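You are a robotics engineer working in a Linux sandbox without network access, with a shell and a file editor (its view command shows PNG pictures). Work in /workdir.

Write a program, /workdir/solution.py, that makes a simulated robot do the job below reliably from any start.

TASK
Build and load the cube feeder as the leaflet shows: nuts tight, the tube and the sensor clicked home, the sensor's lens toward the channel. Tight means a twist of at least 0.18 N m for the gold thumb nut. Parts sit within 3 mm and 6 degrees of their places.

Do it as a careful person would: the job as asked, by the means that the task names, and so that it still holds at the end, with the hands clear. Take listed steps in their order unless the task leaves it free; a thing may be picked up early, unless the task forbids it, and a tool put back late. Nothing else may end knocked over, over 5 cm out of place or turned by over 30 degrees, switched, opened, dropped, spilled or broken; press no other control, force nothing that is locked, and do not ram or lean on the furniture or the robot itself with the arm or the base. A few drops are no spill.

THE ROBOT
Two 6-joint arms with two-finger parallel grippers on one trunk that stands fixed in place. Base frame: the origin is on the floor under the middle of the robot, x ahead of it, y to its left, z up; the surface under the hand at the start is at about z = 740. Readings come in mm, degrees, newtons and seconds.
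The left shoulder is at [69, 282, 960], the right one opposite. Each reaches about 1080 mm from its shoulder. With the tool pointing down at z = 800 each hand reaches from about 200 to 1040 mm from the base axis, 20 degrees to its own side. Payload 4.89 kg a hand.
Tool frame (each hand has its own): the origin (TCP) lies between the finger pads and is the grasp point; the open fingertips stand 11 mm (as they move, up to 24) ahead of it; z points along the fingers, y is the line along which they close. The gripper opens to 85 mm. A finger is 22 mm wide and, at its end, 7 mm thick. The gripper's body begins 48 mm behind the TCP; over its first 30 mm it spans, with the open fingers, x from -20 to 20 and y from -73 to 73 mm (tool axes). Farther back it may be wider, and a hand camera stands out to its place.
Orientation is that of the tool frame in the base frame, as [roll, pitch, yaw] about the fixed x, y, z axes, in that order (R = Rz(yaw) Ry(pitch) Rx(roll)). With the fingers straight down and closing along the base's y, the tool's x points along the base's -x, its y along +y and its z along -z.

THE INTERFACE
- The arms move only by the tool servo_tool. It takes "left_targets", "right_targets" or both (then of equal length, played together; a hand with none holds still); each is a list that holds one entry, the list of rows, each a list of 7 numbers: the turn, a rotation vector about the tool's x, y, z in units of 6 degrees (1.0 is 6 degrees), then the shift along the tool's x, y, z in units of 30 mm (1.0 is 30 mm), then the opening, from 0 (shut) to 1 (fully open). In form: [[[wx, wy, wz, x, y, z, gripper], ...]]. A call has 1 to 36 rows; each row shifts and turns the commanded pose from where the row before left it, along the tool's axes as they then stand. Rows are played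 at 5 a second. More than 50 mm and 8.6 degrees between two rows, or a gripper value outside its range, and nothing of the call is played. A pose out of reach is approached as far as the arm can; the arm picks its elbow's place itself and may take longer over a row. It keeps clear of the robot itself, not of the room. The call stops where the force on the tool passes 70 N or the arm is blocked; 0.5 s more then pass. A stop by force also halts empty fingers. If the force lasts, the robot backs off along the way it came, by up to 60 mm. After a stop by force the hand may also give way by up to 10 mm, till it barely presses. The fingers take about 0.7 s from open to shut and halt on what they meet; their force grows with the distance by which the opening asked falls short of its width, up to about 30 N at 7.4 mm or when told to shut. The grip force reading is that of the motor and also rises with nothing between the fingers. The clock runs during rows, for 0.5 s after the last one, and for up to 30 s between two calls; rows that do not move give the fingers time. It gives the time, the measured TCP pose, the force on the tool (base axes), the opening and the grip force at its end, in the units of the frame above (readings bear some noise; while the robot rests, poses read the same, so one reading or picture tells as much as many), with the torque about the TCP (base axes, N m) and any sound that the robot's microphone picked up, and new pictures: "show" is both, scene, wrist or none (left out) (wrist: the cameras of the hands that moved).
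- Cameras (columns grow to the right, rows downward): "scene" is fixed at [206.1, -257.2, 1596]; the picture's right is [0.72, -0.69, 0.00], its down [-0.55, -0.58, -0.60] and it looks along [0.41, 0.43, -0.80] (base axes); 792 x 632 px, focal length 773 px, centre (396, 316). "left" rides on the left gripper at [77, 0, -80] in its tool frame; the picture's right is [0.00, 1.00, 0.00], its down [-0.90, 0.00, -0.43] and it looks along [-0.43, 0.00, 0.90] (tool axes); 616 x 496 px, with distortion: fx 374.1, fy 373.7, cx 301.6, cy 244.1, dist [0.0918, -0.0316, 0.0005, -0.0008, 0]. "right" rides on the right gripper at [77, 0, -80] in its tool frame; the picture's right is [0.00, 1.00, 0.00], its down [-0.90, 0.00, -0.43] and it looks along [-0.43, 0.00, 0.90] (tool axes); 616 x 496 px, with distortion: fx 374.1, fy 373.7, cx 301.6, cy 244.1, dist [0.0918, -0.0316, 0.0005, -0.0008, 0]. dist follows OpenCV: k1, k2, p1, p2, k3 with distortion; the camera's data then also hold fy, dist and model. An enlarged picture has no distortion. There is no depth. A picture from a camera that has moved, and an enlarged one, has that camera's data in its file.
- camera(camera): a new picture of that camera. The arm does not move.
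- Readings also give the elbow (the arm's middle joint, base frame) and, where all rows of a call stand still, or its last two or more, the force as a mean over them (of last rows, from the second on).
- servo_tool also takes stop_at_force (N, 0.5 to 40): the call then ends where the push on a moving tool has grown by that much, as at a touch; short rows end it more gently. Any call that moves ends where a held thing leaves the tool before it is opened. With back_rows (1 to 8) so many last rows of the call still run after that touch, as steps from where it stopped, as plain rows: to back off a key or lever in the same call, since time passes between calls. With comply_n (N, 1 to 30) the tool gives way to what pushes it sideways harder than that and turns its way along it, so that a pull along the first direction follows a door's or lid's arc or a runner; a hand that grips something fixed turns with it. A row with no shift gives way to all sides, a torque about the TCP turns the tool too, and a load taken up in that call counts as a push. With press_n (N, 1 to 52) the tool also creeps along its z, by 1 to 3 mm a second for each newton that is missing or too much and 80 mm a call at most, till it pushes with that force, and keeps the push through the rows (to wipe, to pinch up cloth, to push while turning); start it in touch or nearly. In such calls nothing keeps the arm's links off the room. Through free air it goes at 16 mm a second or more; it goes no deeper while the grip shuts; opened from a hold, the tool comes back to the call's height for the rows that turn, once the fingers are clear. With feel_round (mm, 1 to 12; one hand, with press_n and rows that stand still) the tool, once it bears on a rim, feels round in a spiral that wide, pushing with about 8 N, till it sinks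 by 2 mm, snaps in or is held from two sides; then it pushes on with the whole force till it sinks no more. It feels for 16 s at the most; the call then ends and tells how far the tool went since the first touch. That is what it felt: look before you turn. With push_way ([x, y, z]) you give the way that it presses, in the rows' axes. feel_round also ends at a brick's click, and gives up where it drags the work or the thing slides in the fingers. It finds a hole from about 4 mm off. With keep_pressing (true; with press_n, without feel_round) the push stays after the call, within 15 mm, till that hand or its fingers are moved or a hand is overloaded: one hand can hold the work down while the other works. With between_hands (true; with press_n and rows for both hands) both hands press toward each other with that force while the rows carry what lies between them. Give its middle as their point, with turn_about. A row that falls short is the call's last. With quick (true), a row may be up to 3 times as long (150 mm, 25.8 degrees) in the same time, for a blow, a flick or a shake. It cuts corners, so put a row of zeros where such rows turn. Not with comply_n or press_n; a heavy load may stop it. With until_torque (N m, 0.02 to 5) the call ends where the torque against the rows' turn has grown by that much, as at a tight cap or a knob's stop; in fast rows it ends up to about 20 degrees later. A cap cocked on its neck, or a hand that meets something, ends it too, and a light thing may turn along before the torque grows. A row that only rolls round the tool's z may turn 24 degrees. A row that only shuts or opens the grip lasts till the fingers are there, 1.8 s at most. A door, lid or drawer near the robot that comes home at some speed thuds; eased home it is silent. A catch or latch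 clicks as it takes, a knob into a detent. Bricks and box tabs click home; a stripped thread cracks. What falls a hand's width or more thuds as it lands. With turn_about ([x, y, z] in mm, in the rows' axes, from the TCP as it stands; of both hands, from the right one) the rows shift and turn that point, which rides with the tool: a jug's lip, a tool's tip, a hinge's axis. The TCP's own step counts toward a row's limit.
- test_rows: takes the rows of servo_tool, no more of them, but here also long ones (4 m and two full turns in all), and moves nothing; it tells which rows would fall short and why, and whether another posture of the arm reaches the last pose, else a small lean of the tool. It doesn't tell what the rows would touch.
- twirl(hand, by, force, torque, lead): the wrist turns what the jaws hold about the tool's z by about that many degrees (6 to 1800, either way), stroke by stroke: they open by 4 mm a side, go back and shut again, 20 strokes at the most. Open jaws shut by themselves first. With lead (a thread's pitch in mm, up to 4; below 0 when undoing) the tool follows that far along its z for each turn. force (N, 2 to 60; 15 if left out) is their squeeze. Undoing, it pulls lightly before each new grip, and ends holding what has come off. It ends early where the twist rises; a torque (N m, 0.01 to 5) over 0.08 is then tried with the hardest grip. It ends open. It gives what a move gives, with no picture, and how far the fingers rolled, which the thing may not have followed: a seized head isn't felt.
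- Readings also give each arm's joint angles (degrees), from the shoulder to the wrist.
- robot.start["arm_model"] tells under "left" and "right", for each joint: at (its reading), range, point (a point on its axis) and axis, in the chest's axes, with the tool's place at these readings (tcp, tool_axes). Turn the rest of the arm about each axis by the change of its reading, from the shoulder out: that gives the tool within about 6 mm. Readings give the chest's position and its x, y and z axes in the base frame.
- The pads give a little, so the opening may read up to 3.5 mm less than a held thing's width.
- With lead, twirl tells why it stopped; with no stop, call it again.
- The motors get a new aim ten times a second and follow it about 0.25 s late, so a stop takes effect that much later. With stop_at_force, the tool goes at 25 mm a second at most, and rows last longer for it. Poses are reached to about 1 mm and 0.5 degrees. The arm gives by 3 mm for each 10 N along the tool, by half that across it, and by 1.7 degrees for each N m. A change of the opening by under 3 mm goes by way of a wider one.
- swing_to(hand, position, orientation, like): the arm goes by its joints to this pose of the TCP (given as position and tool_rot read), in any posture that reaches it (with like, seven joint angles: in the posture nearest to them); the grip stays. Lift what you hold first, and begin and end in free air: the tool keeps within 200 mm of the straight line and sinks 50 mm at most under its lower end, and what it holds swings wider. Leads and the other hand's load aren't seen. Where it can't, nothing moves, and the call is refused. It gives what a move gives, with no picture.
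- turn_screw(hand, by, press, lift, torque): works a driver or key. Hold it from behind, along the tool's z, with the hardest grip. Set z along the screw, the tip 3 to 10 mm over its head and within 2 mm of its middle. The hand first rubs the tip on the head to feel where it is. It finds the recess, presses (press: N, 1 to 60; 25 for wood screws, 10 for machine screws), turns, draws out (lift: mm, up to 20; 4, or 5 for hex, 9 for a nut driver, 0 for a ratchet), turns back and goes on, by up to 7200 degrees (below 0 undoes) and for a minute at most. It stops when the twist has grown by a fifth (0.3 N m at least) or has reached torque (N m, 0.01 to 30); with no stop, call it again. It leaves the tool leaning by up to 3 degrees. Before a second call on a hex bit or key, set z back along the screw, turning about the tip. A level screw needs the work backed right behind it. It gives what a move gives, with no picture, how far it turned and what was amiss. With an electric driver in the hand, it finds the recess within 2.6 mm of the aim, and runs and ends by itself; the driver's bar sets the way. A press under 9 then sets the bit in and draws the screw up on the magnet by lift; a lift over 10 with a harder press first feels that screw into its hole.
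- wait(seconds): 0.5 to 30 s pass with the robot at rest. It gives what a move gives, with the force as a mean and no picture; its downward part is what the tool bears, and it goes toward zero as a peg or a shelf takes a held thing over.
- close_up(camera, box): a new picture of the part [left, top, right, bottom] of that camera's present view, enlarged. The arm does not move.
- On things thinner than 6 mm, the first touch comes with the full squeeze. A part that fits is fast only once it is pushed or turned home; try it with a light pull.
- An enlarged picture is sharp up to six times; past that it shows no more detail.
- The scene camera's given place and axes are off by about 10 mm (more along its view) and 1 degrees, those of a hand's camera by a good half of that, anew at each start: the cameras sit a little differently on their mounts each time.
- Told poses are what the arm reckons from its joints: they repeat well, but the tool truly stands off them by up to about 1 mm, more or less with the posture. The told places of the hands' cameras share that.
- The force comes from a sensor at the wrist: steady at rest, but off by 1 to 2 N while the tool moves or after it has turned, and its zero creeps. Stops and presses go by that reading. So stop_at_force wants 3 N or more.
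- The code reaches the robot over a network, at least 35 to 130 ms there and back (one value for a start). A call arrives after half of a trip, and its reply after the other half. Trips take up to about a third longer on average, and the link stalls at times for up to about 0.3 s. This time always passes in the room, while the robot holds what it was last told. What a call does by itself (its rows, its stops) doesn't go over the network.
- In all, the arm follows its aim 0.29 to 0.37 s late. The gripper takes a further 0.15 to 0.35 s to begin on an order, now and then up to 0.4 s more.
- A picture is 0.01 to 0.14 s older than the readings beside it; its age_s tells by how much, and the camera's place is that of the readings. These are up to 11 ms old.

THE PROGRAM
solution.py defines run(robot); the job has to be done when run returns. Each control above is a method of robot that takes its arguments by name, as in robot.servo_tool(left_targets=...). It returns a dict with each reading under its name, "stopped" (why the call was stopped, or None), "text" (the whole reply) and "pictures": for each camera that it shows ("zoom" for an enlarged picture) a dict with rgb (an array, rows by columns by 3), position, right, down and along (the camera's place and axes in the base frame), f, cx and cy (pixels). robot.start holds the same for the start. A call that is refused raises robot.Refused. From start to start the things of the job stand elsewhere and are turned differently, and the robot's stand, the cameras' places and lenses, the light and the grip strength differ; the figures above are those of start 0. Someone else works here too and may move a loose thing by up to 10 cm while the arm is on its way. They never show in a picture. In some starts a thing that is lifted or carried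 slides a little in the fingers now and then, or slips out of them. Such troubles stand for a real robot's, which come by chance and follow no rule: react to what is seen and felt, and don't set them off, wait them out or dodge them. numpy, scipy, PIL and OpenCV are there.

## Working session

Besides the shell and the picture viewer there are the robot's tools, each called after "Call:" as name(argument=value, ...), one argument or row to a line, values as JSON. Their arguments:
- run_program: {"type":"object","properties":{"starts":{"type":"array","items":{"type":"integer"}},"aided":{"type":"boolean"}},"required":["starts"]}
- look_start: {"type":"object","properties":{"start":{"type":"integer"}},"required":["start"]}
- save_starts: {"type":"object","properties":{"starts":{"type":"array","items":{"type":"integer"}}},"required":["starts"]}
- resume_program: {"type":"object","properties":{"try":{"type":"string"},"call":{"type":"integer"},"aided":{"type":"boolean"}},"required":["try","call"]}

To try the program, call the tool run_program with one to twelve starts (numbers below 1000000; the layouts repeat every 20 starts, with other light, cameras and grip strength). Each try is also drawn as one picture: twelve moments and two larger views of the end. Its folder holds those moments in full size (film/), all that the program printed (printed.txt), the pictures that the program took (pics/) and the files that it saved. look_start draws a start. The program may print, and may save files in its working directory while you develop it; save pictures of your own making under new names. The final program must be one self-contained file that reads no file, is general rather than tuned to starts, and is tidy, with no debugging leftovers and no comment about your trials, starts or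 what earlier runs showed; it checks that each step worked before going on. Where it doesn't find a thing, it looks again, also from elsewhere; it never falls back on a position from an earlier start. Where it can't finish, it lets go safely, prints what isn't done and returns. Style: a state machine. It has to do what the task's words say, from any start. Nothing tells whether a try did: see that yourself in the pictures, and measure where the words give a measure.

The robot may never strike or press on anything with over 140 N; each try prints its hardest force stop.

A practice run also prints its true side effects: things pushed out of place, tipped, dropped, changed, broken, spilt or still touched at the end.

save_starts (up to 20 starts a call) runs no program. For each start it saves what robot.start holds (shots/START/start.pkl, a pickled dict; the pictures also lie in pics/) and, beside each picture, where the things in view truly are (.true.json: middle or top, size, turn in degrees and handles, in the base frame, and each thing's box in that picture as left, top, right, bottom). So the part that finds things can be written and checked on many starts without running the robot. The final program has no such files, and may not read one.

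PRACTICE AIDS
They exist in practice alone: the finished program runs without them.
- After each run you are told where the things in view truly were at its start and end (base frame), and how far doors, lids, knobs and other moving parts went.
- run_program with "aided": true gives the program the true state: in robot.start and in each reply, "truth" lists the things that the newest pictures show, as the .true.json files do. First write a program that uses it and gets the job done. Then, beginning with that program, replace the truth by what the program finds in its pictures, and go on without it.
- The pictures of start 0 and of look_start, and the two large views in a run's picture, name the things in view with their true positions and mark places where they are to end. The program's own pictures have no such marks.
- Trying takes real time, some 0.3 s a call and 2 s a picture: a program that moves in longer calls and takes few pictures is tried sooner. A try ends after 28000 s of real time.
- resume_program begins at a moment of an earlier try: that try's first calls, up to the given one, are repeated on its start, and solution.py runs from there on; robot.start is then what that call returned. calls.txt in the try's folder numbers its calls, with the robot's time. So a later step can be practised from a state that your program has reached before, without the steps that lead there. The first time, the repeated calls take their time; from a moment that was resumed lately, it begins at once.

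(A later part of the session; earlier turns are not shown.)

View /workdir/pics/a.png

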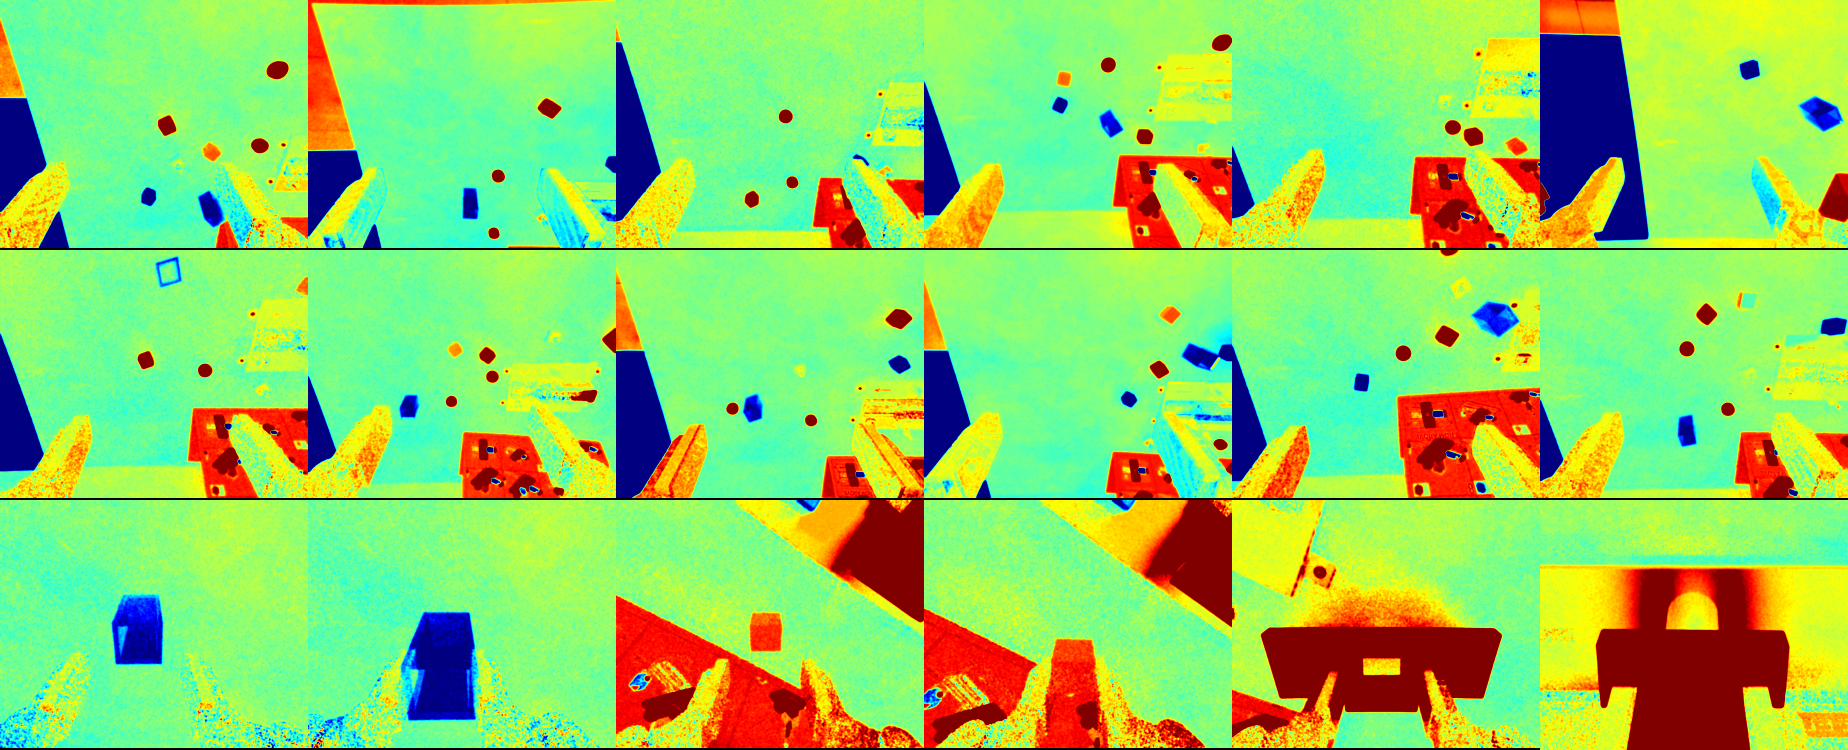

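```bash
cd /workdir && ls -la . src dev runs && cat src/a_geom.py src/b_shape.py
```

```text
.:
total 40
drwxr-xr-x  8 agent agent 4096 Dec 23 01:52 .
drwxr-xr-x 22 root  root  4096 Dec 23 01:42 ..
drwxr-xr-x  2 agent agent 4096 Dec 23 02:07 dev
drwxr-xr-x  2 agent agent 4096 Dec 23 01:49 pics
drwxr-xr-x  7 agent agent 4096 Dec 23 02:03 runs
drwxr-xr-x 22 agent agent 4096 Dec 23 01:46 shots
-rw-r--r--  1 agent agent 4806 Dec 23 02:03 solution.py
drwxr-xr-x  2 agent agent 4096 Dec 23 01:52 src
drwxr-xr-x  3 agent agent 4096 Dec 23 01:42 start0

dev:
total 76
drwxr-xr-x 2 agent agent 4096 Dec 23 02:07 .
drwxr-xr-x 8 agent agent 4096 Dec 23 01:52 ..
-rw-r--r-- 1 agent agent 1359 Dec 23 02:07 c1.py
-rw-r--r-- 1 agent agent  818 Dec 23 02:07 c2.py
-rw-r--r-- 1 agent agent 1155 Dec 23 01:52 core.py
-rw-r--r-- 1 agent agent  948 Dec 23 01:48 e1.py
-rw-r--r-- 1 agent agent 1576 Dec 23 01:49 e2.py
-rw-r--r-- 1 agent agent 3462 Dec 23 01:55 e3.py
-rw-r--r-- 1 agent agent 2289 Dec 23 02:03 e4.py
-rw-r--r-- 1 agent agent  974 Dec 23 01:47 ls.py
-rw-r--r-- 1 agent agent  999 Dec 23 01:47 ls2.py
-rw-r--r-- 1 agent agent 1576 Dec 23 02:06 m1.pkl
-rw-r--r-- 1 agent agent 1219 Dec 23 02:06 m1.py
-rw-r--r-- 1 agent agent 1836 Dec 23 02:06 m2.py
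-rw-r--r-- 1 agent agent  430 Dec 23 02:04 m3.py
-rw-r--r-- 1 agent agent 1340 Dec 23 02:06 m4.py
-rw-r--r-- 1 agent agent 3182 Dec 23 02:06 pfit.py
-rw-r--r-- 1 agent agent  790 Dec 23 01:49 u.py
-rw-r--r-- 1 agent agent 2517 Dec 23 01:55 xlib.py

runs:
total 28
drwxr-xr-x 7 agent agent 4096 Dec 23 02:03 .
drwxr-xr-x 8 agent agent 4096 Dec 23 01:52 ..
drwxr-xr-x 4 agent agent 4096 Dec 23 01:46 002_start0
drwxr-xr-x 4 agent agent 4096 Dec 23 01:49 003_start0
drwxr-xr-x 4 agent agent 4096 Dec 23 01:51 004_start0
drwxr-xr-x 4 agent agent 4096 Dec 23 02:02 005_start0
drwxr-xr-x 4 agent agent 4096 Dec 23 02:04 006_start0

src:
total 32
drwxr-xr-x 2 agent agent 4096 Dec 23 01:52 .
drwxr-xr-x 8 agent agent 4096 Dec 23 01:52 ..
-rw-r--r-- 1 agent agent 1946 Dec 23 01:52 a_geom.py
-rw-r--r-- 1 agent agent 6576 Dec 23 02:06 b_shape.py
-rw-r--r-- 1 agent agent 9000 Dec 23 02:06 d_view.py
import itertools
from dataclasses import dataclass, field
from functools import cached_property

import cv2
import numpy as np
from scipy.spatial.transform import Rotation


# ---------------------------------------------------------------- poses
# Lengths are in mm and angles in degrees; a pose is a 4 x 4 matrix.

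def shift(x=0.0, y=0.0, z=0.0):
    pose = np.eye(4)
    pose[:3, 3] = x, y, z
    return pose


def turn(x=0.0, y=0.0, z=0.0):
    """The pose that turns by a rotation vector."""
    pose = np.eye(4)
    pose[:3, :3] = cv2.Rodrigues(np.radians(np.array([x, y, z], float)))[0]
    return pose


def inverse(pose):
    back = np.eye(4)
    back[:3, :3] = pose[:3, :3].T
    back[:3, 3] = -pose[:3, 3] @ pose[:3, :3]
    return back


def apply(pose, points):
    return np.asarray(points, float) @ pose[:3, :3].T + pose[:3, 3]


def position(pose):
    return pose[:3, 3].copy()


def moved_to(pose, point):
    return shift(*(np.asarray(point) - pose[:3, 3])) @ pose


def rotation_vector(pose):
    return Rotation.from_matrix(pose[:3, :3]).as_rotvec(degrees=True)


def angle_between(first, second):
    cosine = (np.sum(first[:3, :3] * second[:3, :3]) - 1) / 2
    return float(np.degrees(np.arccos(np.clip(cosine, -1, 1))))


def distance_between(first, second):
    return float(np.linalg.norm(first[:3, 3] - second[:3, 3]))


def heading(pose):
    return float(np.degrees(np.arctan2(pose[1, 0], pose[0, 0])))


def lean(pose):
    """The angle between a pose's z axis and the upward vertical."""
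    return float(np.degrees(np.arccos(np.clip(pose[2, 2], -1, 1))))


def nudged(pose, change, pivot=(0, 0, 0)):
    """The pose shifted and turned (six numbers, outer axes) about one of its own points."""
    centre = apply(pose, pivot)
    return shift(*(centre + change[:3])) @ turn(*change[3:]) @ shift(*-centre) @ pose


def unit(vectors):
    return vectors / (np.linalg.norm(vectors, axis=-1, keepdims=True) + 1e-12)


# ---------------------------------------------------------------- shapes

def rectangle(x0, x1, y0, y1):
    return np.array([[x0, y0], [x1, y0], [x1, y1], [x0, y1]], float)


def square(side, x=0.0, y=0.0):
    return rectangle(x - side / 2, x + side / 2, y - side / 2, y + side / 2)


def circle(diameter, x=0.0, y=0.0):
    angles = np.arange(24) * np.pi / 12
    return np.column_stack([x + diameter / 2 * np.cos(angles), y + diameter / 2 * np.sin(angles)])


@dataclass
class Block:
    """A convex solid: normals @ point <= offsets holds inside it."""
    corners: np.ndarray
    normals: np.ndarray
    offsets: np.ndarray
    painted: bool


class Shape:
    """A rigid thing as convex blocks and as points along its edges.

    Painted blocks bear the colour by which the thing is found.
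    """

    def __init__(self, spacing):
        self.spacing = spacing
        self.blocks = []
        self._edges = []

    def edge(self, start, end, face, other_face, rounding=0.0, smooth=False):
        """An edge between two faces; a smooth one shows only in the outline."""
        count = max(1, int(np.linalg.norm(end - start) / self.spacing + 0.37))
        for share in (np.arange(count) + 0.5) / count:
            self._edges.append([*(start + share * (end - start)), *unit(end - start),
                                *face, *other_face, smooth, rounding])

    @staticmethod
    def _sides(outline):
        runs = np.roll(outline, -1, axis=0) - outline
        return unit(np.column_stack([runs[:, 1], -runs[:, 0], np.zeros(len(runs))]))

    def loop(self, outline, z, facing=1, walls=False, rounding=0.0):
        """A level outline that faces up or down: a mark, a hole's rim or, with walls, a solid's."""
        corners = np.column_stack([outline, np.full(len(outline), z)])
        level = (0, 0, facing)
        for start, end, side in zip(corners, np.roll(corners, -1, axis=0), self._sides(outline)):
            self.edge(start, end, level, side if walls else level, rounding)
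        return self

    def block(self, outline, z0, z1, painted=False):
        """A solid whose edges are not looked for."""
        sides = self._sides(outline)
        corners = np.array([[x, y, z] for z in (z0, z1) for x, y in outline])
        offsets = np.array([*np.sum(sides[:, :2] * outline, axis=1), z1, -z0])
        self.blocks.append(Block(corners, np.vstack([sides, [0, 0, 1], [0, 0, -1]]), offsets, painted))
        return self

    def walls(self, outline, z0, z1, foot=True, rounding=0.0):
        """The edges of an upright solid."""
        sides, smooth = self._sides(outline), len(outline) > 8
        for (x, y), side, before in zip(outline, sides, np.roll(sides, 1, axis=0)):
            self.edge(np.array([x, y, z0]), np.array([x, y, z1]), side, before, 0.0 if smooth else rounding, smooth)
        if foot:
            self.loop(outline, z0, -1, True, rounding)
        return self.loop(outline, z1, 1, True, rounding)

    def prism(self, outline, z0, z1, painted=False, foot=True, rounding=0.0):
        return self.block(outline, z0, z1, painted).walls(outline, z0, z1, foot, rounding)

    def ring(self, outer, inner, z0, z1, painted=False):
        """A rectangular solid with a rectangular hole through it."""
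        (x0, y0), (x1, y1), (u0, v0), (u1, v1) = outer[0], outer[2], inner[0], inner[2]
        for wall in ((x0, x1, y0, v0), (x0, x1, v1, y1), (x0, u0, y0, y1), (u1, x1, y0, y1)):
            self.block(rectangle(*wall), z0, z1, painted)
        return self.walls(outer, z0, z1)

    def join(self, other, pose):
        axes = pose[:3, :3].T
        for block in other.blocks:
            normals = block.normals @ axes
            self.blocks.append(Block(apply(pose, block.corners), normals,
                                     block.offsets + normals @ pose[:3, 3], block.painted))
        if other._edges:
            table = other.table
            self._edges += np.column_stack([apply(pose, table[:, :3]), table[:, 3:6] @ axes, table[:, 6:9] @ axes,
                                            table[:, 9:12] @ axes, table[:, 12:]]).tolist()
        return self

    @cached_property
    def table(self):
        """One row for each edge point: place, direction, two face normals, smoothness, rounding."""
        return np.array(self._edges, float)

    @cached_property
    def corners(self):
        return np.vstack([block.corners for block in self.blocks])

    @cached_property
    def middle(self):
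        return (self.corners.min(axis=0) + self.corners.max(axis=0)) / 2

    @cached_property
    def radius(self):
        return float(np.linalg.norm(self.corners - self.middle, axis=1).max())

    def hides(self, points, eye, grown=-0.15):
        """Which of the points the shape hides from the eye (all in its own frame)."""
        hidden = np.zeros(len(points), bool)
        for block in self.blocks:
            outside = points @ block.normals.T - block.offsets - grown
            rate = (eye - points) @ block.normals.T
            crossing = -outside / np.where(np.abs(rate) < 1e-9, 1e-9, rate)
            enter = np.where(rate <= -1e-9, crossing, 0).max(axis=1)
            leave = np.where(rate > -1e-9, crossing, 1).min(axis=1)
            hidden |= np.maximum(enter, 0) < np.minimum(leave, 1)
        return hidden

    def seen_from(self, eye):
        """The rows of the edge points that show from a point in the shape's frame."""
        table = self.table
        sight = eye - table[:, :3]
        first = np.sum(sight * table[:, 6:9], axis=1) > 0
        second = np.sum(sight * table[:, 9:12], axis=1) > 0
        rows = np.flatnonzero(np.where(table[:, 12] > 0, first != second, first | second))
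        return rows[~self.hides(table[rows, :3], eye)]

    def rounded(self, rows, eye):
        """Where these edge points appear to be, given that the edges are rounded off."""
        table = self.table[rows]
        first, second, sight = table[:, 6:9], table[:, 9:12], eye - table[:, :3]
        grazed = unit(np.cross(table[:, 3:6], sight))
        grazed *= np.sign(np.sum(grazed * (first + second), axis=1, keepdims=True))
        outline = np.sum(sight * first, axis=1) * np.sum(sight * second, axis=1) < 0
        bulge = np.where(outline[:, None], grazed, unit(first + second))
        return table[:, :3] + table[:, 13:] * (bulge - first - second)

    def gaps(self, points):
        """How far each point (in the shape's frame) is from it, at the least."""
        return np.min([(points @ block.normals.T - block.offsets).max(axis=1) for block in self.blocks], axis=0)
```

```bash
cd /workdir && cat src/d_view.py && cat dev/u.py dev/core.py dev/xlib.py
```

```text
# ---------------------------------------------------------------- pictures and edge fitting

class View:
    """One picture with its camera. mount corrects the told place of the camera."""

    def __init__(self, picture, mount):
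        self.rgb = np.asarray(picture["rgb"], np.float32)
        self.height, self.width = self.rgb.shape[:2]
        self.focal = np.array([picture["f"], picture.get("fy") or picture["f"]], float)
        self.centre = np.array([picture["cx"], picture["cy"]], float) - PIXEL_CENTRE
        lens = picture.get("dist")
        self.lens = None if lens is None else np.asarray(lens, float)
        self.told = shift(*picture["position"])
        axes = np.column_stack([picture["right"], picture["down"], picture["along"]])
        self.told[:3, :3] = Rotation.from_matrix(axes).as_matrix()
        self.pose = self.told @ mount
        self.screens = []       # (shape, pose in the camera's frame) of what may hide things

    def pixels(self, points):
        """Where points in the camera's frame show."""
        flat = points[..., :2] / np.maximum(points[..., 2:], 1.0)
        if self.lens is not None:
            k1, k2, p1, p2, k3 = self.lens
            x, y = flat[..., 0], flat[..., 1]
            r2 = np.minimum(x * x + y * y, 1.5)
            gain = 1 + r2 * (k1 + r2 * (k2 + r2 * k3))
            flat = np.stack([x * gain + 2 * p1 * x * y + p2 * (r2 + 2 * x * x),
                             y * gain + 2 * p2 * x * y + p1 * (r2 + 2 * y * y)], axis=-1)
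        return flat * self.focal + self.centre

    def project(self, points):
        return self.pixels(apply(inverse(self.pose), points))

    def rays(self, pixels):
        """Directions of sight in the base frame."""
        flat = (np.asarray(pixels, float).reshape(-1, 2) - self.centre) / self.focal
        if self.lens is not None:
            flat = cv2.undistortPoints(flat[:, None], np.eye(3), self.lens)[:, 0]
        return unit(np.column_stack([flat, np.ones(len(flat))])) @ self.pose[:3, :3].T

    def on_level(self, pixels, z):
        """The points at height z that show at these pixels."""
        rays = self.rays(pixels)
        return self.pose[:3, 3] + rays * ((z - self.pose[2, 3]) / np.minimum(rays[:, 2:], -1e-3))

    def inside(self, pixels, border=0):
        return np.all((pixels >= border) & (pixels <= np.array([self.width, self.height]) - 1 - border), axis=-1)

    def add_screen(self, shape, pose):
        self.screens.append((shape, inverse(self.pose) @ pose))

    def screened(self, points):
        """Which points (in the camera's frame) lie behind a screen."""
        hidden = np.zeros(len(points), bool)
        for shape, pose in self.screens:
            back = inverse(pose)
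            hidden |= shape.hides(apply(back, points), back[:3, 3], grown=0.8)
        return hidden

    def edge_points(self, shape, relative):
        """The edge points that show of a shape at a camera-frame pose, their pixels and their normals."""
        eye = inverse(relative)[:3, 3]
        rows = shape.seen_from(eye)
        own = shape.rounded(rows, eye)
        points = apply(relative, own)
        pixels = self.pixels(points)
        along = self.pixels(points + 0.1 * shape.table[rows, 3:6] @ relative[:3, :3].T) - pixels
        end_on = np.linalg.norm(along, axis=1) < 0.02 * self.focal[0] / np.maximum(points[:, 2], 1.0)
        keep = self.inside(pixels, 3) & ~end_on & (points[:, 2] > 10) & ~self.screened(points)
        self.rows = rows[keep]  #DEV
        return own[keep], pixels[keep], unit(along[keep, ::-1] * (1, -1))

    def sample(self, image, pixels):
        flat = pixels.reshape(len(pixels), -1, 2).astype(np.float32)
        values = cv2.remap(image, flat[..., 0], flat[..., 1], cv2.INTER_LINEAR, borderMode=cv2.BORDER_REPLICATE)
        return values.reshape(pixels.shape[:-1] + image.shape[2:])

    @cached_property
    def smooth(self):
        return cv2.GaussianBlur(self.rgb, (0, 0), 0.9)

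    @cached_property
    def edge_maps(self):
        """For eight directions of the normal, how clearly an edge runs near each pixel (0 to 1)."""
        soft = cv2.transform(cv2.GaussianBlur(self.rgb, (0, 0), 1.3), CONTRAST.T)
        dx, dy = cv2.Sobel(soft, -1, 1, 0, scale=0.25), cv2.Sobel(soft, -1, 0, 1, scale=0.25)
        xx, xy, yy = (cv2.transform(product, np.ones((1, 3))) for product in (dx * dx, dx * dy, dy * dy))
        across = [np.sqrt(np.abs(float(np.cos(a) ** 2) * xx + float(np.sin(2 * a)) * xy + float(np.sin(a) ** 2) * yy))
                  for a in np.arange(8) * np.pi / 8]
        maps = []
        for index, slope in enumerate(across):
            crest = cv2.dilate(slope, np.ones((7, 7), np.uint8))
            maps.append(np.maximum(slope - 1.5 * across[index - 4], 0) / (crest + EDGE_CONTRAST))
        return np.array(maps)

    def best_slide(self, shape, relative, span):
        """The shift in the picture, up to span pixels, that best lays a shape on edges, and its merit."""
        _, pixels, normals = self.edge_points(shape, relative)
        if len(pixels) < 8:
            return np.zeros(2), 0.0
        every = len(pixels) // 200 + 1
        pixels, normals = np.rint(pixels[::every]).astype(int), normals[::every]
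        directions = np.rint(np.arctan2(normals[:, 1], normals[:, 0]) * 8 / np.pi).astype(int) % 8
        steps = 2 * np.arange(-int(span / 2), int(span / 2) + 1)
        columns = np.clip(pixels[:, :1] + steps, 0, self.width - 1)
        rows = np.clip(pixels[:, 1:] + steps, 0, self.height - 1)
        merits = self.edge_maps[directions[:, None, None], rows[:, :, None], columns[:, None]].mean(axis=0)
        row, column = np.unravel_index(merits.argmax(), merits.shape)
        return np.array([steps[column], steps[row]], float), float(merits[row, column])

    def find_edges(self, pixels, normals, reach):
        """For each point the offset along its normal to the likeliest edge, and that edge's contrast."""
        steps = np.arange(-int(reach) - 3, int(reach) + 4)
        tangents = normals[:, ::-1] * (1, -1)
        grid = (pixels[:, None, None] + steps[:, None, None] * normals[:, None, None]
                + np.arange(-3, 3.1, 1.5)[:, None] * tangents[:, None, None])
        profile = self.sample(self.smooth, grid).mean(axis=2)
        slope = np.linalg.norm((profile[:, 2:] - profile[:, :-2]) @ CONTRAST, axis=2)
        before, here, after = slope[:, :-2], slope[:, 1:-1], slope[:, 2:]
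        peaks = (here >= before) & (here > after)
        merit = peaks * np.sqrt(here) * np.exp(-0.5 * (steps[2:-2] / (0.8 * reach)) ** 2)
        pick = np.arange(len(pixels)), merit.argmax(axis=1)
        bend = np.minimum(before[pick] - 2 * here[pick] + after[pick], -1e-6)
        offsets = steps[2:-2][pick[1]] + np.clip(0.5 * (before[pick] - after[pick]) / bend, -0.5, 0.5)
        return offsets, here[pick] * peaks[pick]


PIXEL_CENTRE = 0.5
CONTRAST = np.array([[1 / 3, 1.0, 0.5], [1 / 3, 0.0, -1.0], [1 / 3, -1.0, 0.5]], np.float32)
EDGE_CONTRAST = 3.0


def fit_edges(sights, spread, reaches=(8, 5, 3, 2)):
    """Finds the numbers that lay shapes' edges on those in pictures.

    Each sight is (view, shape, placing), where placing(numbers) is the shape's pose in the camera's
    frame. The numbers start at zero and are expected within about spread of it (zero holds one fixed).
    Returns the numbers and, for each sight, the share of its edge points that met an edge.
    """
    spread = np.asarray(spread, float)
    free = np.flatnonzero(spread)
    numbers = np.zeros(len(spread))
    for reach in reaches:
        slopes, offsets, contrasts = [], [], []
        for view, shape, placing in sights:
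            points, pixels, normals = view.edge_points(shape, placing(numbers))
            offset, contrast = view.find_edges(pixels, normals, reach) if len(points) else (np.zeros(0),) * 2
            tried = [view.pixels(apply(placing(numbers + 0.01 * step), points)) for step in np.eye(len(spread))[free]]
            slopes.append(np.sum((np.array(tried) - pixels) * normals, axis=2).T / 0.01)
            offsets.append(offset)
            contrasts.append(contrast)
        slope, offset, contrast = np.vstack(slopes), np.concatenate(offsets), np.concatenate(contrasts)
        trust = np.clip((contrast - 0.6 * EDGE_CONTRAST) / (2 * EDGE_CONTRAST), 0, 1)
        prior = 4 / spread[free] ** 2
        change = np.zeros(len(free))
        for scale in np.geomspace(reach, max(0.5, reach / 5), 6):
            weight = trust / (1 + ((offset - slope @ change) / scale) ** 2) ** 2 / max(1.0, scale) ** 2
            change = np.linalg.solve(slope.T * weight @ slope + np.diag(prior),
                                     slope.T @ (weight * offset) - prior * numbers[free])
        numbers[free] += change
    shares = [float(np.mean((np.abs(offset - slope @ change) < 1.5) & (contrast > EDGE_CONTRAST)))
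              if len(offset) > 8 else 0.0 for slope, offset, contrast in zip(slopes, offsets, contrasts)]
    return numbers, shares


import pickle,numpy as np,glob,json,cv2
from PIL import Image
from scipy.spatial.transform import Rotation as Ro
np.set_printoptions(suppress=True,precision=3,linewidth=200)
def load(n,s='*'):
    return pickle.load(open(sorted(glob.glob(f'/workdir/runs/{n:03d}_start{s}/log.pkl'))[0],'rb'))
def mosaic(ims,cols,name,scale=1.):
    h=max(i.shape[0] for i in ims);w=max(i.shape[1] for i in ims)
    rows=(len(ims)+cols-1)//cols
    M=np.zeros((rows*h,cols*w,3),np.uint8)
    for k,i in enumerate(ims):
        if i.ndim==2: i=np.dstack([i]*3)
        M[k//cols*h:k//cols*h+i.shape[0],k%cols*w:k%cols*w+i.shape[1]]=i
    if scale!=1: M=cv2.resize(M,None,fx=scale,fy=scale,interpolation=cv2.INTER_AREA if scale<1 else cv2.INTER_CUBIC)
    Image.fromarray(M).save('/workdir/pics/'+name+'.png')
from u import *
for f in ['a_geom','b_shape','d_view']:
    exec(open(f'/workdir/src/{f}.py').read())
def draw(view,items,up=1,crop=None):
    im=cv2.resize(view.rgb.astype(np.uint8),None,fx=up,fy=up,interpolation=cv2.INTER_CUBIC)
    for shape,pose in items:
        rows,px,n=view.edge_points(shape,inverse(view.pose)@pose)
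        for p in px:
            q=((p+.5)*up-.5)
            cv2.circle(im,(int(q[0]*16),int(q[1]*16)),16,(255,0,255),-1,cv2.LINE_AA,4)
    return im
def ortho(view,pose,z,half=(130,100),res=4):
    xs=np.arange(-half[0],half[0],1/res);ys=np.arange(half[1],-half[1],-1/res)
    g=np.stack([*np.meshgrid(xs,ys),np.full((len(ys),len(xs)),z)],-1)
    px=view.project(apply(pose,g)).astype(np.float32)
    im=cv2.remap(view.rgb,px[...,0],px[...,1],cv2.INTER_CUBIC)
    im=(255*(np.clip(im,0,255)/255)**.6).astype(np.uint8)
    for v in range(-half[0],half[0],10):
        c=int((v+half[0])*res); im[::6,c]=(255,0,0); cv2.putText(im,str(v),(c-10,10),0,.33,(255,255,0),1)
    for v in range(-half[1]+10,half[1],10):
        c=int((half[1]-v)*res); im[c,::6]=(255,0,0); cv2.putText(im,str(v),(0,c+3),0,.33,(255,255,0),1)
    return im
import numpy as np, pickle, time
from scipy.spatial.transform import Rotation as Ro
def down(yaw=0.,tilt=0.,roll=0.):
    return Ro.from_euler('z',yaw,degrees=True).as_matrix()@np.diag([-1.,1,-1])@Ro.from_euler('y',tilt,degrees=True).as_matrix()@Ro.from_euler('x',roll,degrees=True).as_matrix()
class X:
    def __init__(s,robot):
        s.r=robot; s.last=robot.start; s.g={'left':1.,'right':1.}; s.log=[]
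        for h in s.g:
            if robot.start.get(h+'_width',85)<80: s.g[h]=0. if robot.start[h+'_finger_force']>8 else robot.start[h+'_width']/85
    def pose(s,h):
        return np.array(s.last[h+'_position']),Ro.from_euler('xyz',s.last[h+'_tool_rot'],degrees=True).as_matrix()
    def call(s,name,h=None,**k):
        t=time.time()
        r=getattr(s.r,name)(**k)
        if 'left_position' in r: s.last=r
        skip=('right' if h=='left' else 'left' if h else '??')
        print(name,'|'.join(l for l in r['text'].split('\n') if not l.startswith(('chest',skip)) and 'elbow' not in l and 'joint' not in l[:14]).replace((h or '')+'_',''),'STOP',r['stopped'],'%.1fs'%(time.time()-t))
        return r
    def rows(s,h,p,R,step=40.,ang=8.,g=None):
        p0,R0=s.pose(h)
        if R is None: R=R0
        if g is not None: s.g[h]=g
        p=np.array(p,float)
        rv=Ro.from_matrix(R0.T@R).as_rotvec()
        n=int(max(1,np.ceil(np.linalg.norm(p-p0)/step),np.ceil(np.degrees(np.linalg.norm(rv))/ang)))
        rows=[];Rc=R0
        for i in range(n):
            rows.append([*(np.degrees(rv/n)/6),*(Rc.T@(p-p0)/n/30),s.g[h]]); Rc=Rc@Ro.from_rotvec(rv/n).as_matrix()
        return [[float(v) for v in r] for r in rows]
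    def go(s,h,p,R=None,step=40.,ang=8.,g=None,hold=0,**k):
        rows=s.rows(h,p,R,step,ang,g); rows+=[[0,0,0,0,0,0,s.g[h]]]*hold
        print('>> go',np.round(p,1))
        for i in range(0,len(rows),36):
            r=s.call('servo_tool',h,**{h+'_targets':[rows[i:i+36]]},**k)
        return r
    def still(s,h,n=1,g=None,**k):
        if g is not None: s.g[h]=g
        return s.call('servo_tool',h,**{h+'_targets':[[[0,0,0,0,0,0,s.g[h]]]*n]},**k)
    def pic(s,h,box=None,tag=''):
        r=s.r.close_up(camera=h,box=box) if box else s.r.camera(camera=h)
        p=dict(r['pictures']['zoom' if box else h])
        p.update(hand=h,tag=tag,truth=r.get('truth'))
        if h!='scene': p.update(tool=s.pose(h),width=s.last[h+'_width'],joints=s.last[h+'_joint angles'])
        s.log.append(p); return r
    def save(s):
        pickle.dump(s.log,open('log.pkl','wb'))
```

```bash
cd /workdir && cat dev/pfit.py dev/e3.py; cat shots/0/pics/*scene.true.json | head -c 5000
```

```text
from core import *
def pfit(make,par,views,rels,fixed=(),reaches=(10,6,4,3,3),vspread=(3,3,5,1,1,1),verbose=True,shared=None):
    """fits dims + per-view pose (object in camera). shared: fit just one object pose (spread) instead"""
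    names=[k for k in par if k not in fixed]
    par=dict(par); rels=[r.copy() for r in rels]
    nv=1 if shared is not None else len(views)
    for reach in reaches:
        S=make(**par); D=[]
        for k in names:
            D.append(make(**{**par,k:par[k]+1e-4}))
        A=[];b=[];c=[]
        for i,(v,rel) in enumerate(zip(views,rels)):
            P,px,n=v.edge_points(S,rel); rows=v.rows
            if not len(rows): continue
            off,con=v.find_edges(px,n,reach)
            J=np.zeros((len(rows),len(names)+6*nv))
            for j,d in enumerate(D): J[:,j]=np.sum((v.pixels(apply(rel,d.rounded(rows,inverse(rel)[:3,3])))-px)*n,1)/1e-4
            for j in range(6): J[:,len(names)+6*(i%nv)+j]=np.sum((v.pixels(apply(rel@nudged(np.eye(4),.01*np.eye(6)[j]),P))-px)*n,1)/.01
            A.append(J);b.append(off);c.append(con)
        A=np.vstack(A);b=np.concatenate(b);c=np.concatenate(c)
        pr=np.array([1.]*len(names)+[1/max(s,1e-4)**2 for s in (shared or vspread)]*nv)
        x=np.zeros(A.shape[1]); tr=np.clip((c-1.5)/5,0,1)
        for sc in np.geomspace(reach,max(.6,reach/4),6):
            w=tr/(1+((b-A@x)/sc)**2)**2
            x=np.linalg.solve(A.T*w@A+np.diag(pr),A.T@(w*b))
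        for j,k in enumerate(names): par[k]+=x[j]
        rels=[r@nudged(np.eye(4),x[len(names)+6*(i%nv):][:6]) for i,r in enumerate(rels)]
    if verbose: print({k:round(float(v),2) for k,v in par.items()},'med',np.median(np.abs(b-A@x)[c>3]).round(2))
    return par,rels
def feeder(L=210,W=150,ph=10,cx0=-98.2,cx1=100,step=30,ci=13.75,co=23.75,fz=18,lz=25,hz=44,red=10,px=0,py=56,pd=18,pz=44.6,sz=64,sx=75,sy=47.8,so=21,sh=22,a0=42.5,a1=70,a2=87.5,ay=-48,aw=3,ah=9,ty=50,tw=9,tl=18,th=4,r1=1,r2=.6):
    s=Shape(5)
    s.prism(rectangle(-L/2,L/2,-W/2,W/2),0,ph,foot=False,rounding=r1)
    s.block(rectangle(cx0,cx1,-co,co),ph,fz).loop(rectangle(cx0,cx1,-co,co),ph,-1,walls=True)
    for a,b in((-co,-ci),(ci,co)):
        s.prism(rectangle(cx0,step,a,b),fz,hz,foot=False,rounding=r2).prism(rectangle(step,cx1,a,b),fz,lz,foot=False,rounding=r2)
    s.prism(rectangle(cx0,cx0+red,-ci,ci),fz,hz,painted=True,rounding=r2)
    for y in(-py,py):
        s.prism(circle(pd,px,y),ph,pz,foot=False).prism(circle(6,px,y),pz,sz,foot=False)
    s.ring(square(so,sx,sy),square(12.6,sx,sy),ph,sh)
    s.loop(np.array([[a0,ay-aw],[a1,ay-aw],[a1,ay-ah],[a2,ay],[a1,ay+ah],[a1,ay+aw],[a0,ay+aw]]),ph)
    for y in(-ty,ty):
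        for a,b in((-L/2-tl,-L/2),(L/2,L/2+tl)): s.prism(rectangle(a,b,y-tw,y+tw),0,th,foot=False,rounding=r1)
    return s
import inspect
def defaults(f): return {k:float(v.default) for k,v in inspect.signature(f).parameters.items()}
def snap(v,S,T,span=50,spread=(5,5,8,1.5,1.5,1.5)):
    rel=inverse(v.pose)@T
    d,m=v.best_slide(S,rel,span); z=apply(rel,S.middle)[2]
    rel=shift(*(d/v.focal*z),0)@rel
    n,sh=fit_edges([(v,S,lambda n:nudged(rel,n,S.middle))],spread,(8,6,4,3,2))
    return nudged(rel,n,S.middle),sh[0]
def tip(w): return 11+np.sqrt(57.15**2-(w/2-5.6)**2)-43.55
def wrap(a,m): return (a+m/2)%m-m/2
def run(robot):
    import io,contextlib
    x=X(robot)
    quiet=lambda: contextlib.redirect_stdout(io.StringIO())
    T={}
    for t in robot.start['truth']: T[t['name']+('2' if t['name'] in T else '')]=t
    F={'left':np.array([695.3,159.3,740.6]),'right':np.array([695.0,160,740.1])}; FY=-89.93
    Rz=lambda a: Ro.from_euler('z',a,degrees=True).as_matrix()
    def pick(h,n,off,tz,w,sym,at,dyaw):
        print('=====',n)
        t=T[n]; P=np.array([*t['centre'][:2],740.5])+Rz(t['yaw'])@[off,0,tz+tip(w)]
        dy=wrap(FY+dyaw-t['yaw'],sym)
        y0=wrap(t['yaw'],90) if off==0 else -dy/2
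        if 'nut' in n: y0=0;dy=0
        if abs(y0+dy)>100: y0-=90*np.sign(dy)
        with quiet():
            x.go(h,[*P[:2],920],down(y0),g=(w+20)/85,hold=1); x.pic(h,tag=n+' hover')
            x.go(h,P+[0,0,45],hold=1); x.pic(h,tag=n+' pre')
        x.go(h,P,down(y0),stop_at_force=6)
        x.still(h,g=0)
        x.go(h,P+[0,0,30],step=10,hold=1); x.pic(h,tag=n+' held'); x.pic(h,[182,200,422,394],tag=n+' heldz')
        Q=F[h]+Rz(FY)@(np.array(at)+[off,0,tz+tip(w)])
        with quiet():
            x.go(h,[*P[:2],940],step=25)
            x.go(h,[*Q[:2],940],down(y0+dy),step=30)
        return Q,down(y0+dy)
    def over(h,n,Q,R,up):
        x.go(h,Q+[0,0,up],R,step=15,hold=2); x.pic(h,tag=n+' over'); x.pic(h,[182,170,422,364],tag=n+' overz')
    def rel(h,n,w):
        x.pic(h,tag=n+' in')
        x.still(h,g=(w+14)/85)
        with quiet():
            p,R=x.pose(h); x.go(h,[*p[:2],950],step=20,hold=1)
        r=x.pic(h,[182,70,422,264],tag=n+' done')
        print([t for t in r['truth'] if t['name']==n.strip('2')])
    h='left'
    n='blue pusher'; Q,R=pick(h,n,-23,33,18,360,[-52,0,18],0); over(h,n,Q,R,32)
    x.go(h,Q-[0,0,2],R,step=3,stop_at_force=5); rel(h,n,18)
    n='green sensor'; Q,R=pick(h,n,0,22,24,360,[74.9,47.8,10],0); over(h,n,Q,R,17)
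    x.go(h,Q-[0,0,2],R,step=2,stop_at_force=5)
    for i in range(3): x.still(h,5,press_n=8+8*i)
    rel(h,n,24)
    n='orange bridge'; Q,R=pick(h,n,0,10,44,180,[0,0,45],0); over(h,n,Q,R,25)
    x.go(h,Q-[0,0,2],R,step=2,stop_at_force=5); rel(h,n,44)
    for n,y in(('gold thumb nut',56),('gold thumb nut2',-56)):
        Q,R=pick(h,n,0,4,26,1,[0,y,53],0); over(h,n,Q,R,17)
        x.go(h,Q,R,step=1,stop_at_force=4); x.pic(h,[182,170,422,364],tag=n+' touch')
        x.still(h,5,press_n=5)
        for i in range(4):
            r=x.call('twirl',h,hand=h,by=1800,lead=1,torque=0.25)
            if r['stopped']: break
        rel(h,n,26)
    with quiet(): x.go(h,[500,420,1000],down())
    for h,n in(('right','magazine tube'),('right','purple cube'),('left','white cube'),('left','pink cube'),('left','steel weight')):
        if 'tube' in n:
            Q,R=pick(h,n,0,35,34,90,[0,0,53],0); over(h,n,Q,R,19)
            x.go(h,Q-[0,0,2],R,step=2,stop_at_force=5)
            for i in range(3): x.still(h,5,press_n=8+8*i)
            rel(h,n,34)
        elif 'cube' in n:
            Q,R=pick(h,n,0,14,25,90,[0,0,103],0); over(h,n,Q,R,17)
            x.go(h,Q,R,step=2,stop_at_force=5); rel(h,n,25)
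        else:
            Q,R=pick(h,n,0,28,16,90,[0,0,93],0); over(h,n,Q,R,27)
            x.go(h,Q-[0,0,2],R,step=2,stop_at_force=5); rel(h,n,16)
        if n=='purple cube':
            with quiet(): x.go(h,[500,-350,1000],down())
    x.pic('scene',[355,205,565,375],'end')
    x.save()
{"time_s": 0.0, "things": [{"name": "blue pusher", "centre": [532.0, 277.0, 765.0], "size": [70.0, 25.0, 50.0], "yaw": -168.0, "tilt": 0, "foot_top_z": [740.0, 790.0], "box": [285, 294, 334, 354]}, {"name": "orange bridge", "centre": [774.0, 337.0, 751.0], "size": [50.0, 140.0, 22.0], "yaw": 29.0, "tilt": 0, "foot_top_z": [740.0, 762.0], "box": [361, 194, 460, 241]}, {"name": "purple cube", "centre": [716.0, -4.0, 752.0], "size": [25.0, 25.0, 25.0], "yaw": -70.0, "tilt": 0, "foot_top_z": [740.0, 765.0], "box": [550, 361, 578, 393]}, {"name": "white cube", "centre": [839.0, 123.0, 752.0], "size": [25.0, 25.0, 25.0], "yaw": 33.0, "tilt": 0, "foot_top_z": [740.0, 765.0], "box": [538, 256, 560, 284]}, {"name": "pink cube", "centre": [673.0, -59.0, 752.0], "size": [25.0, 25.0, 25.0], "yaw": 73.0, "tilt": 0, "foot_top_z": [740.0, 765.0], "box": [560, 409, 592, 442]}, {"name": "steel weight", "centre": [470.0, 130.0, 762.0], "size": [25.0, 25.0, 45.0], "yaw": 9.0, "tilt": 0, "foot_top_z": [740.0, 785.0], "box": [333, 408, 362, 444]}, {"name": "gold thumb nut", "centre": [807.0, 219.0, 747.0], "size": [26.0, 26.0, 15.0], "yaw": -107.0, "tilt": 0, "foot_top_z": [740.0, 755.0], "box": [474, 237, 493, 255]}, {"name": "gold thumb nut", "centre": [500.0, 17.0, 747.0], "size": [26.0, 26.0, 15.0], "yaw": 39.0, "tilt": 0, "foot_top_z": [740.0, 755.0], "box": [419, 463, 442, 487]}, {"name": "magazine tube", "centre": [638.0, -249.0, 771.0], "size": [34.0, 34.0, 62.0], "yaw": 133.0, "tilt": 0, "foot_top_z":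 [740.0, 802.0], "box": [672, 524, 727, 578]}, {"name": "green sensor", "centre": [679.0, 438.0, 762.0], "size": [22.0, 24.0, 44.0], "yaw": -127.0, "tilt": 0, "foot_top_z": [740.0, 784.0], "box": [307, 189, 326, 218]}, {"name": "sensor stand", "centre": [665.0, 505.0, 748.0], "size": [50.0, 50.0, 17.0], "yaw": -90.0, "tilt": 0, "foot_top_z": [740.0, 757.0], "box": [261, 179, 307, 213]}]}
```

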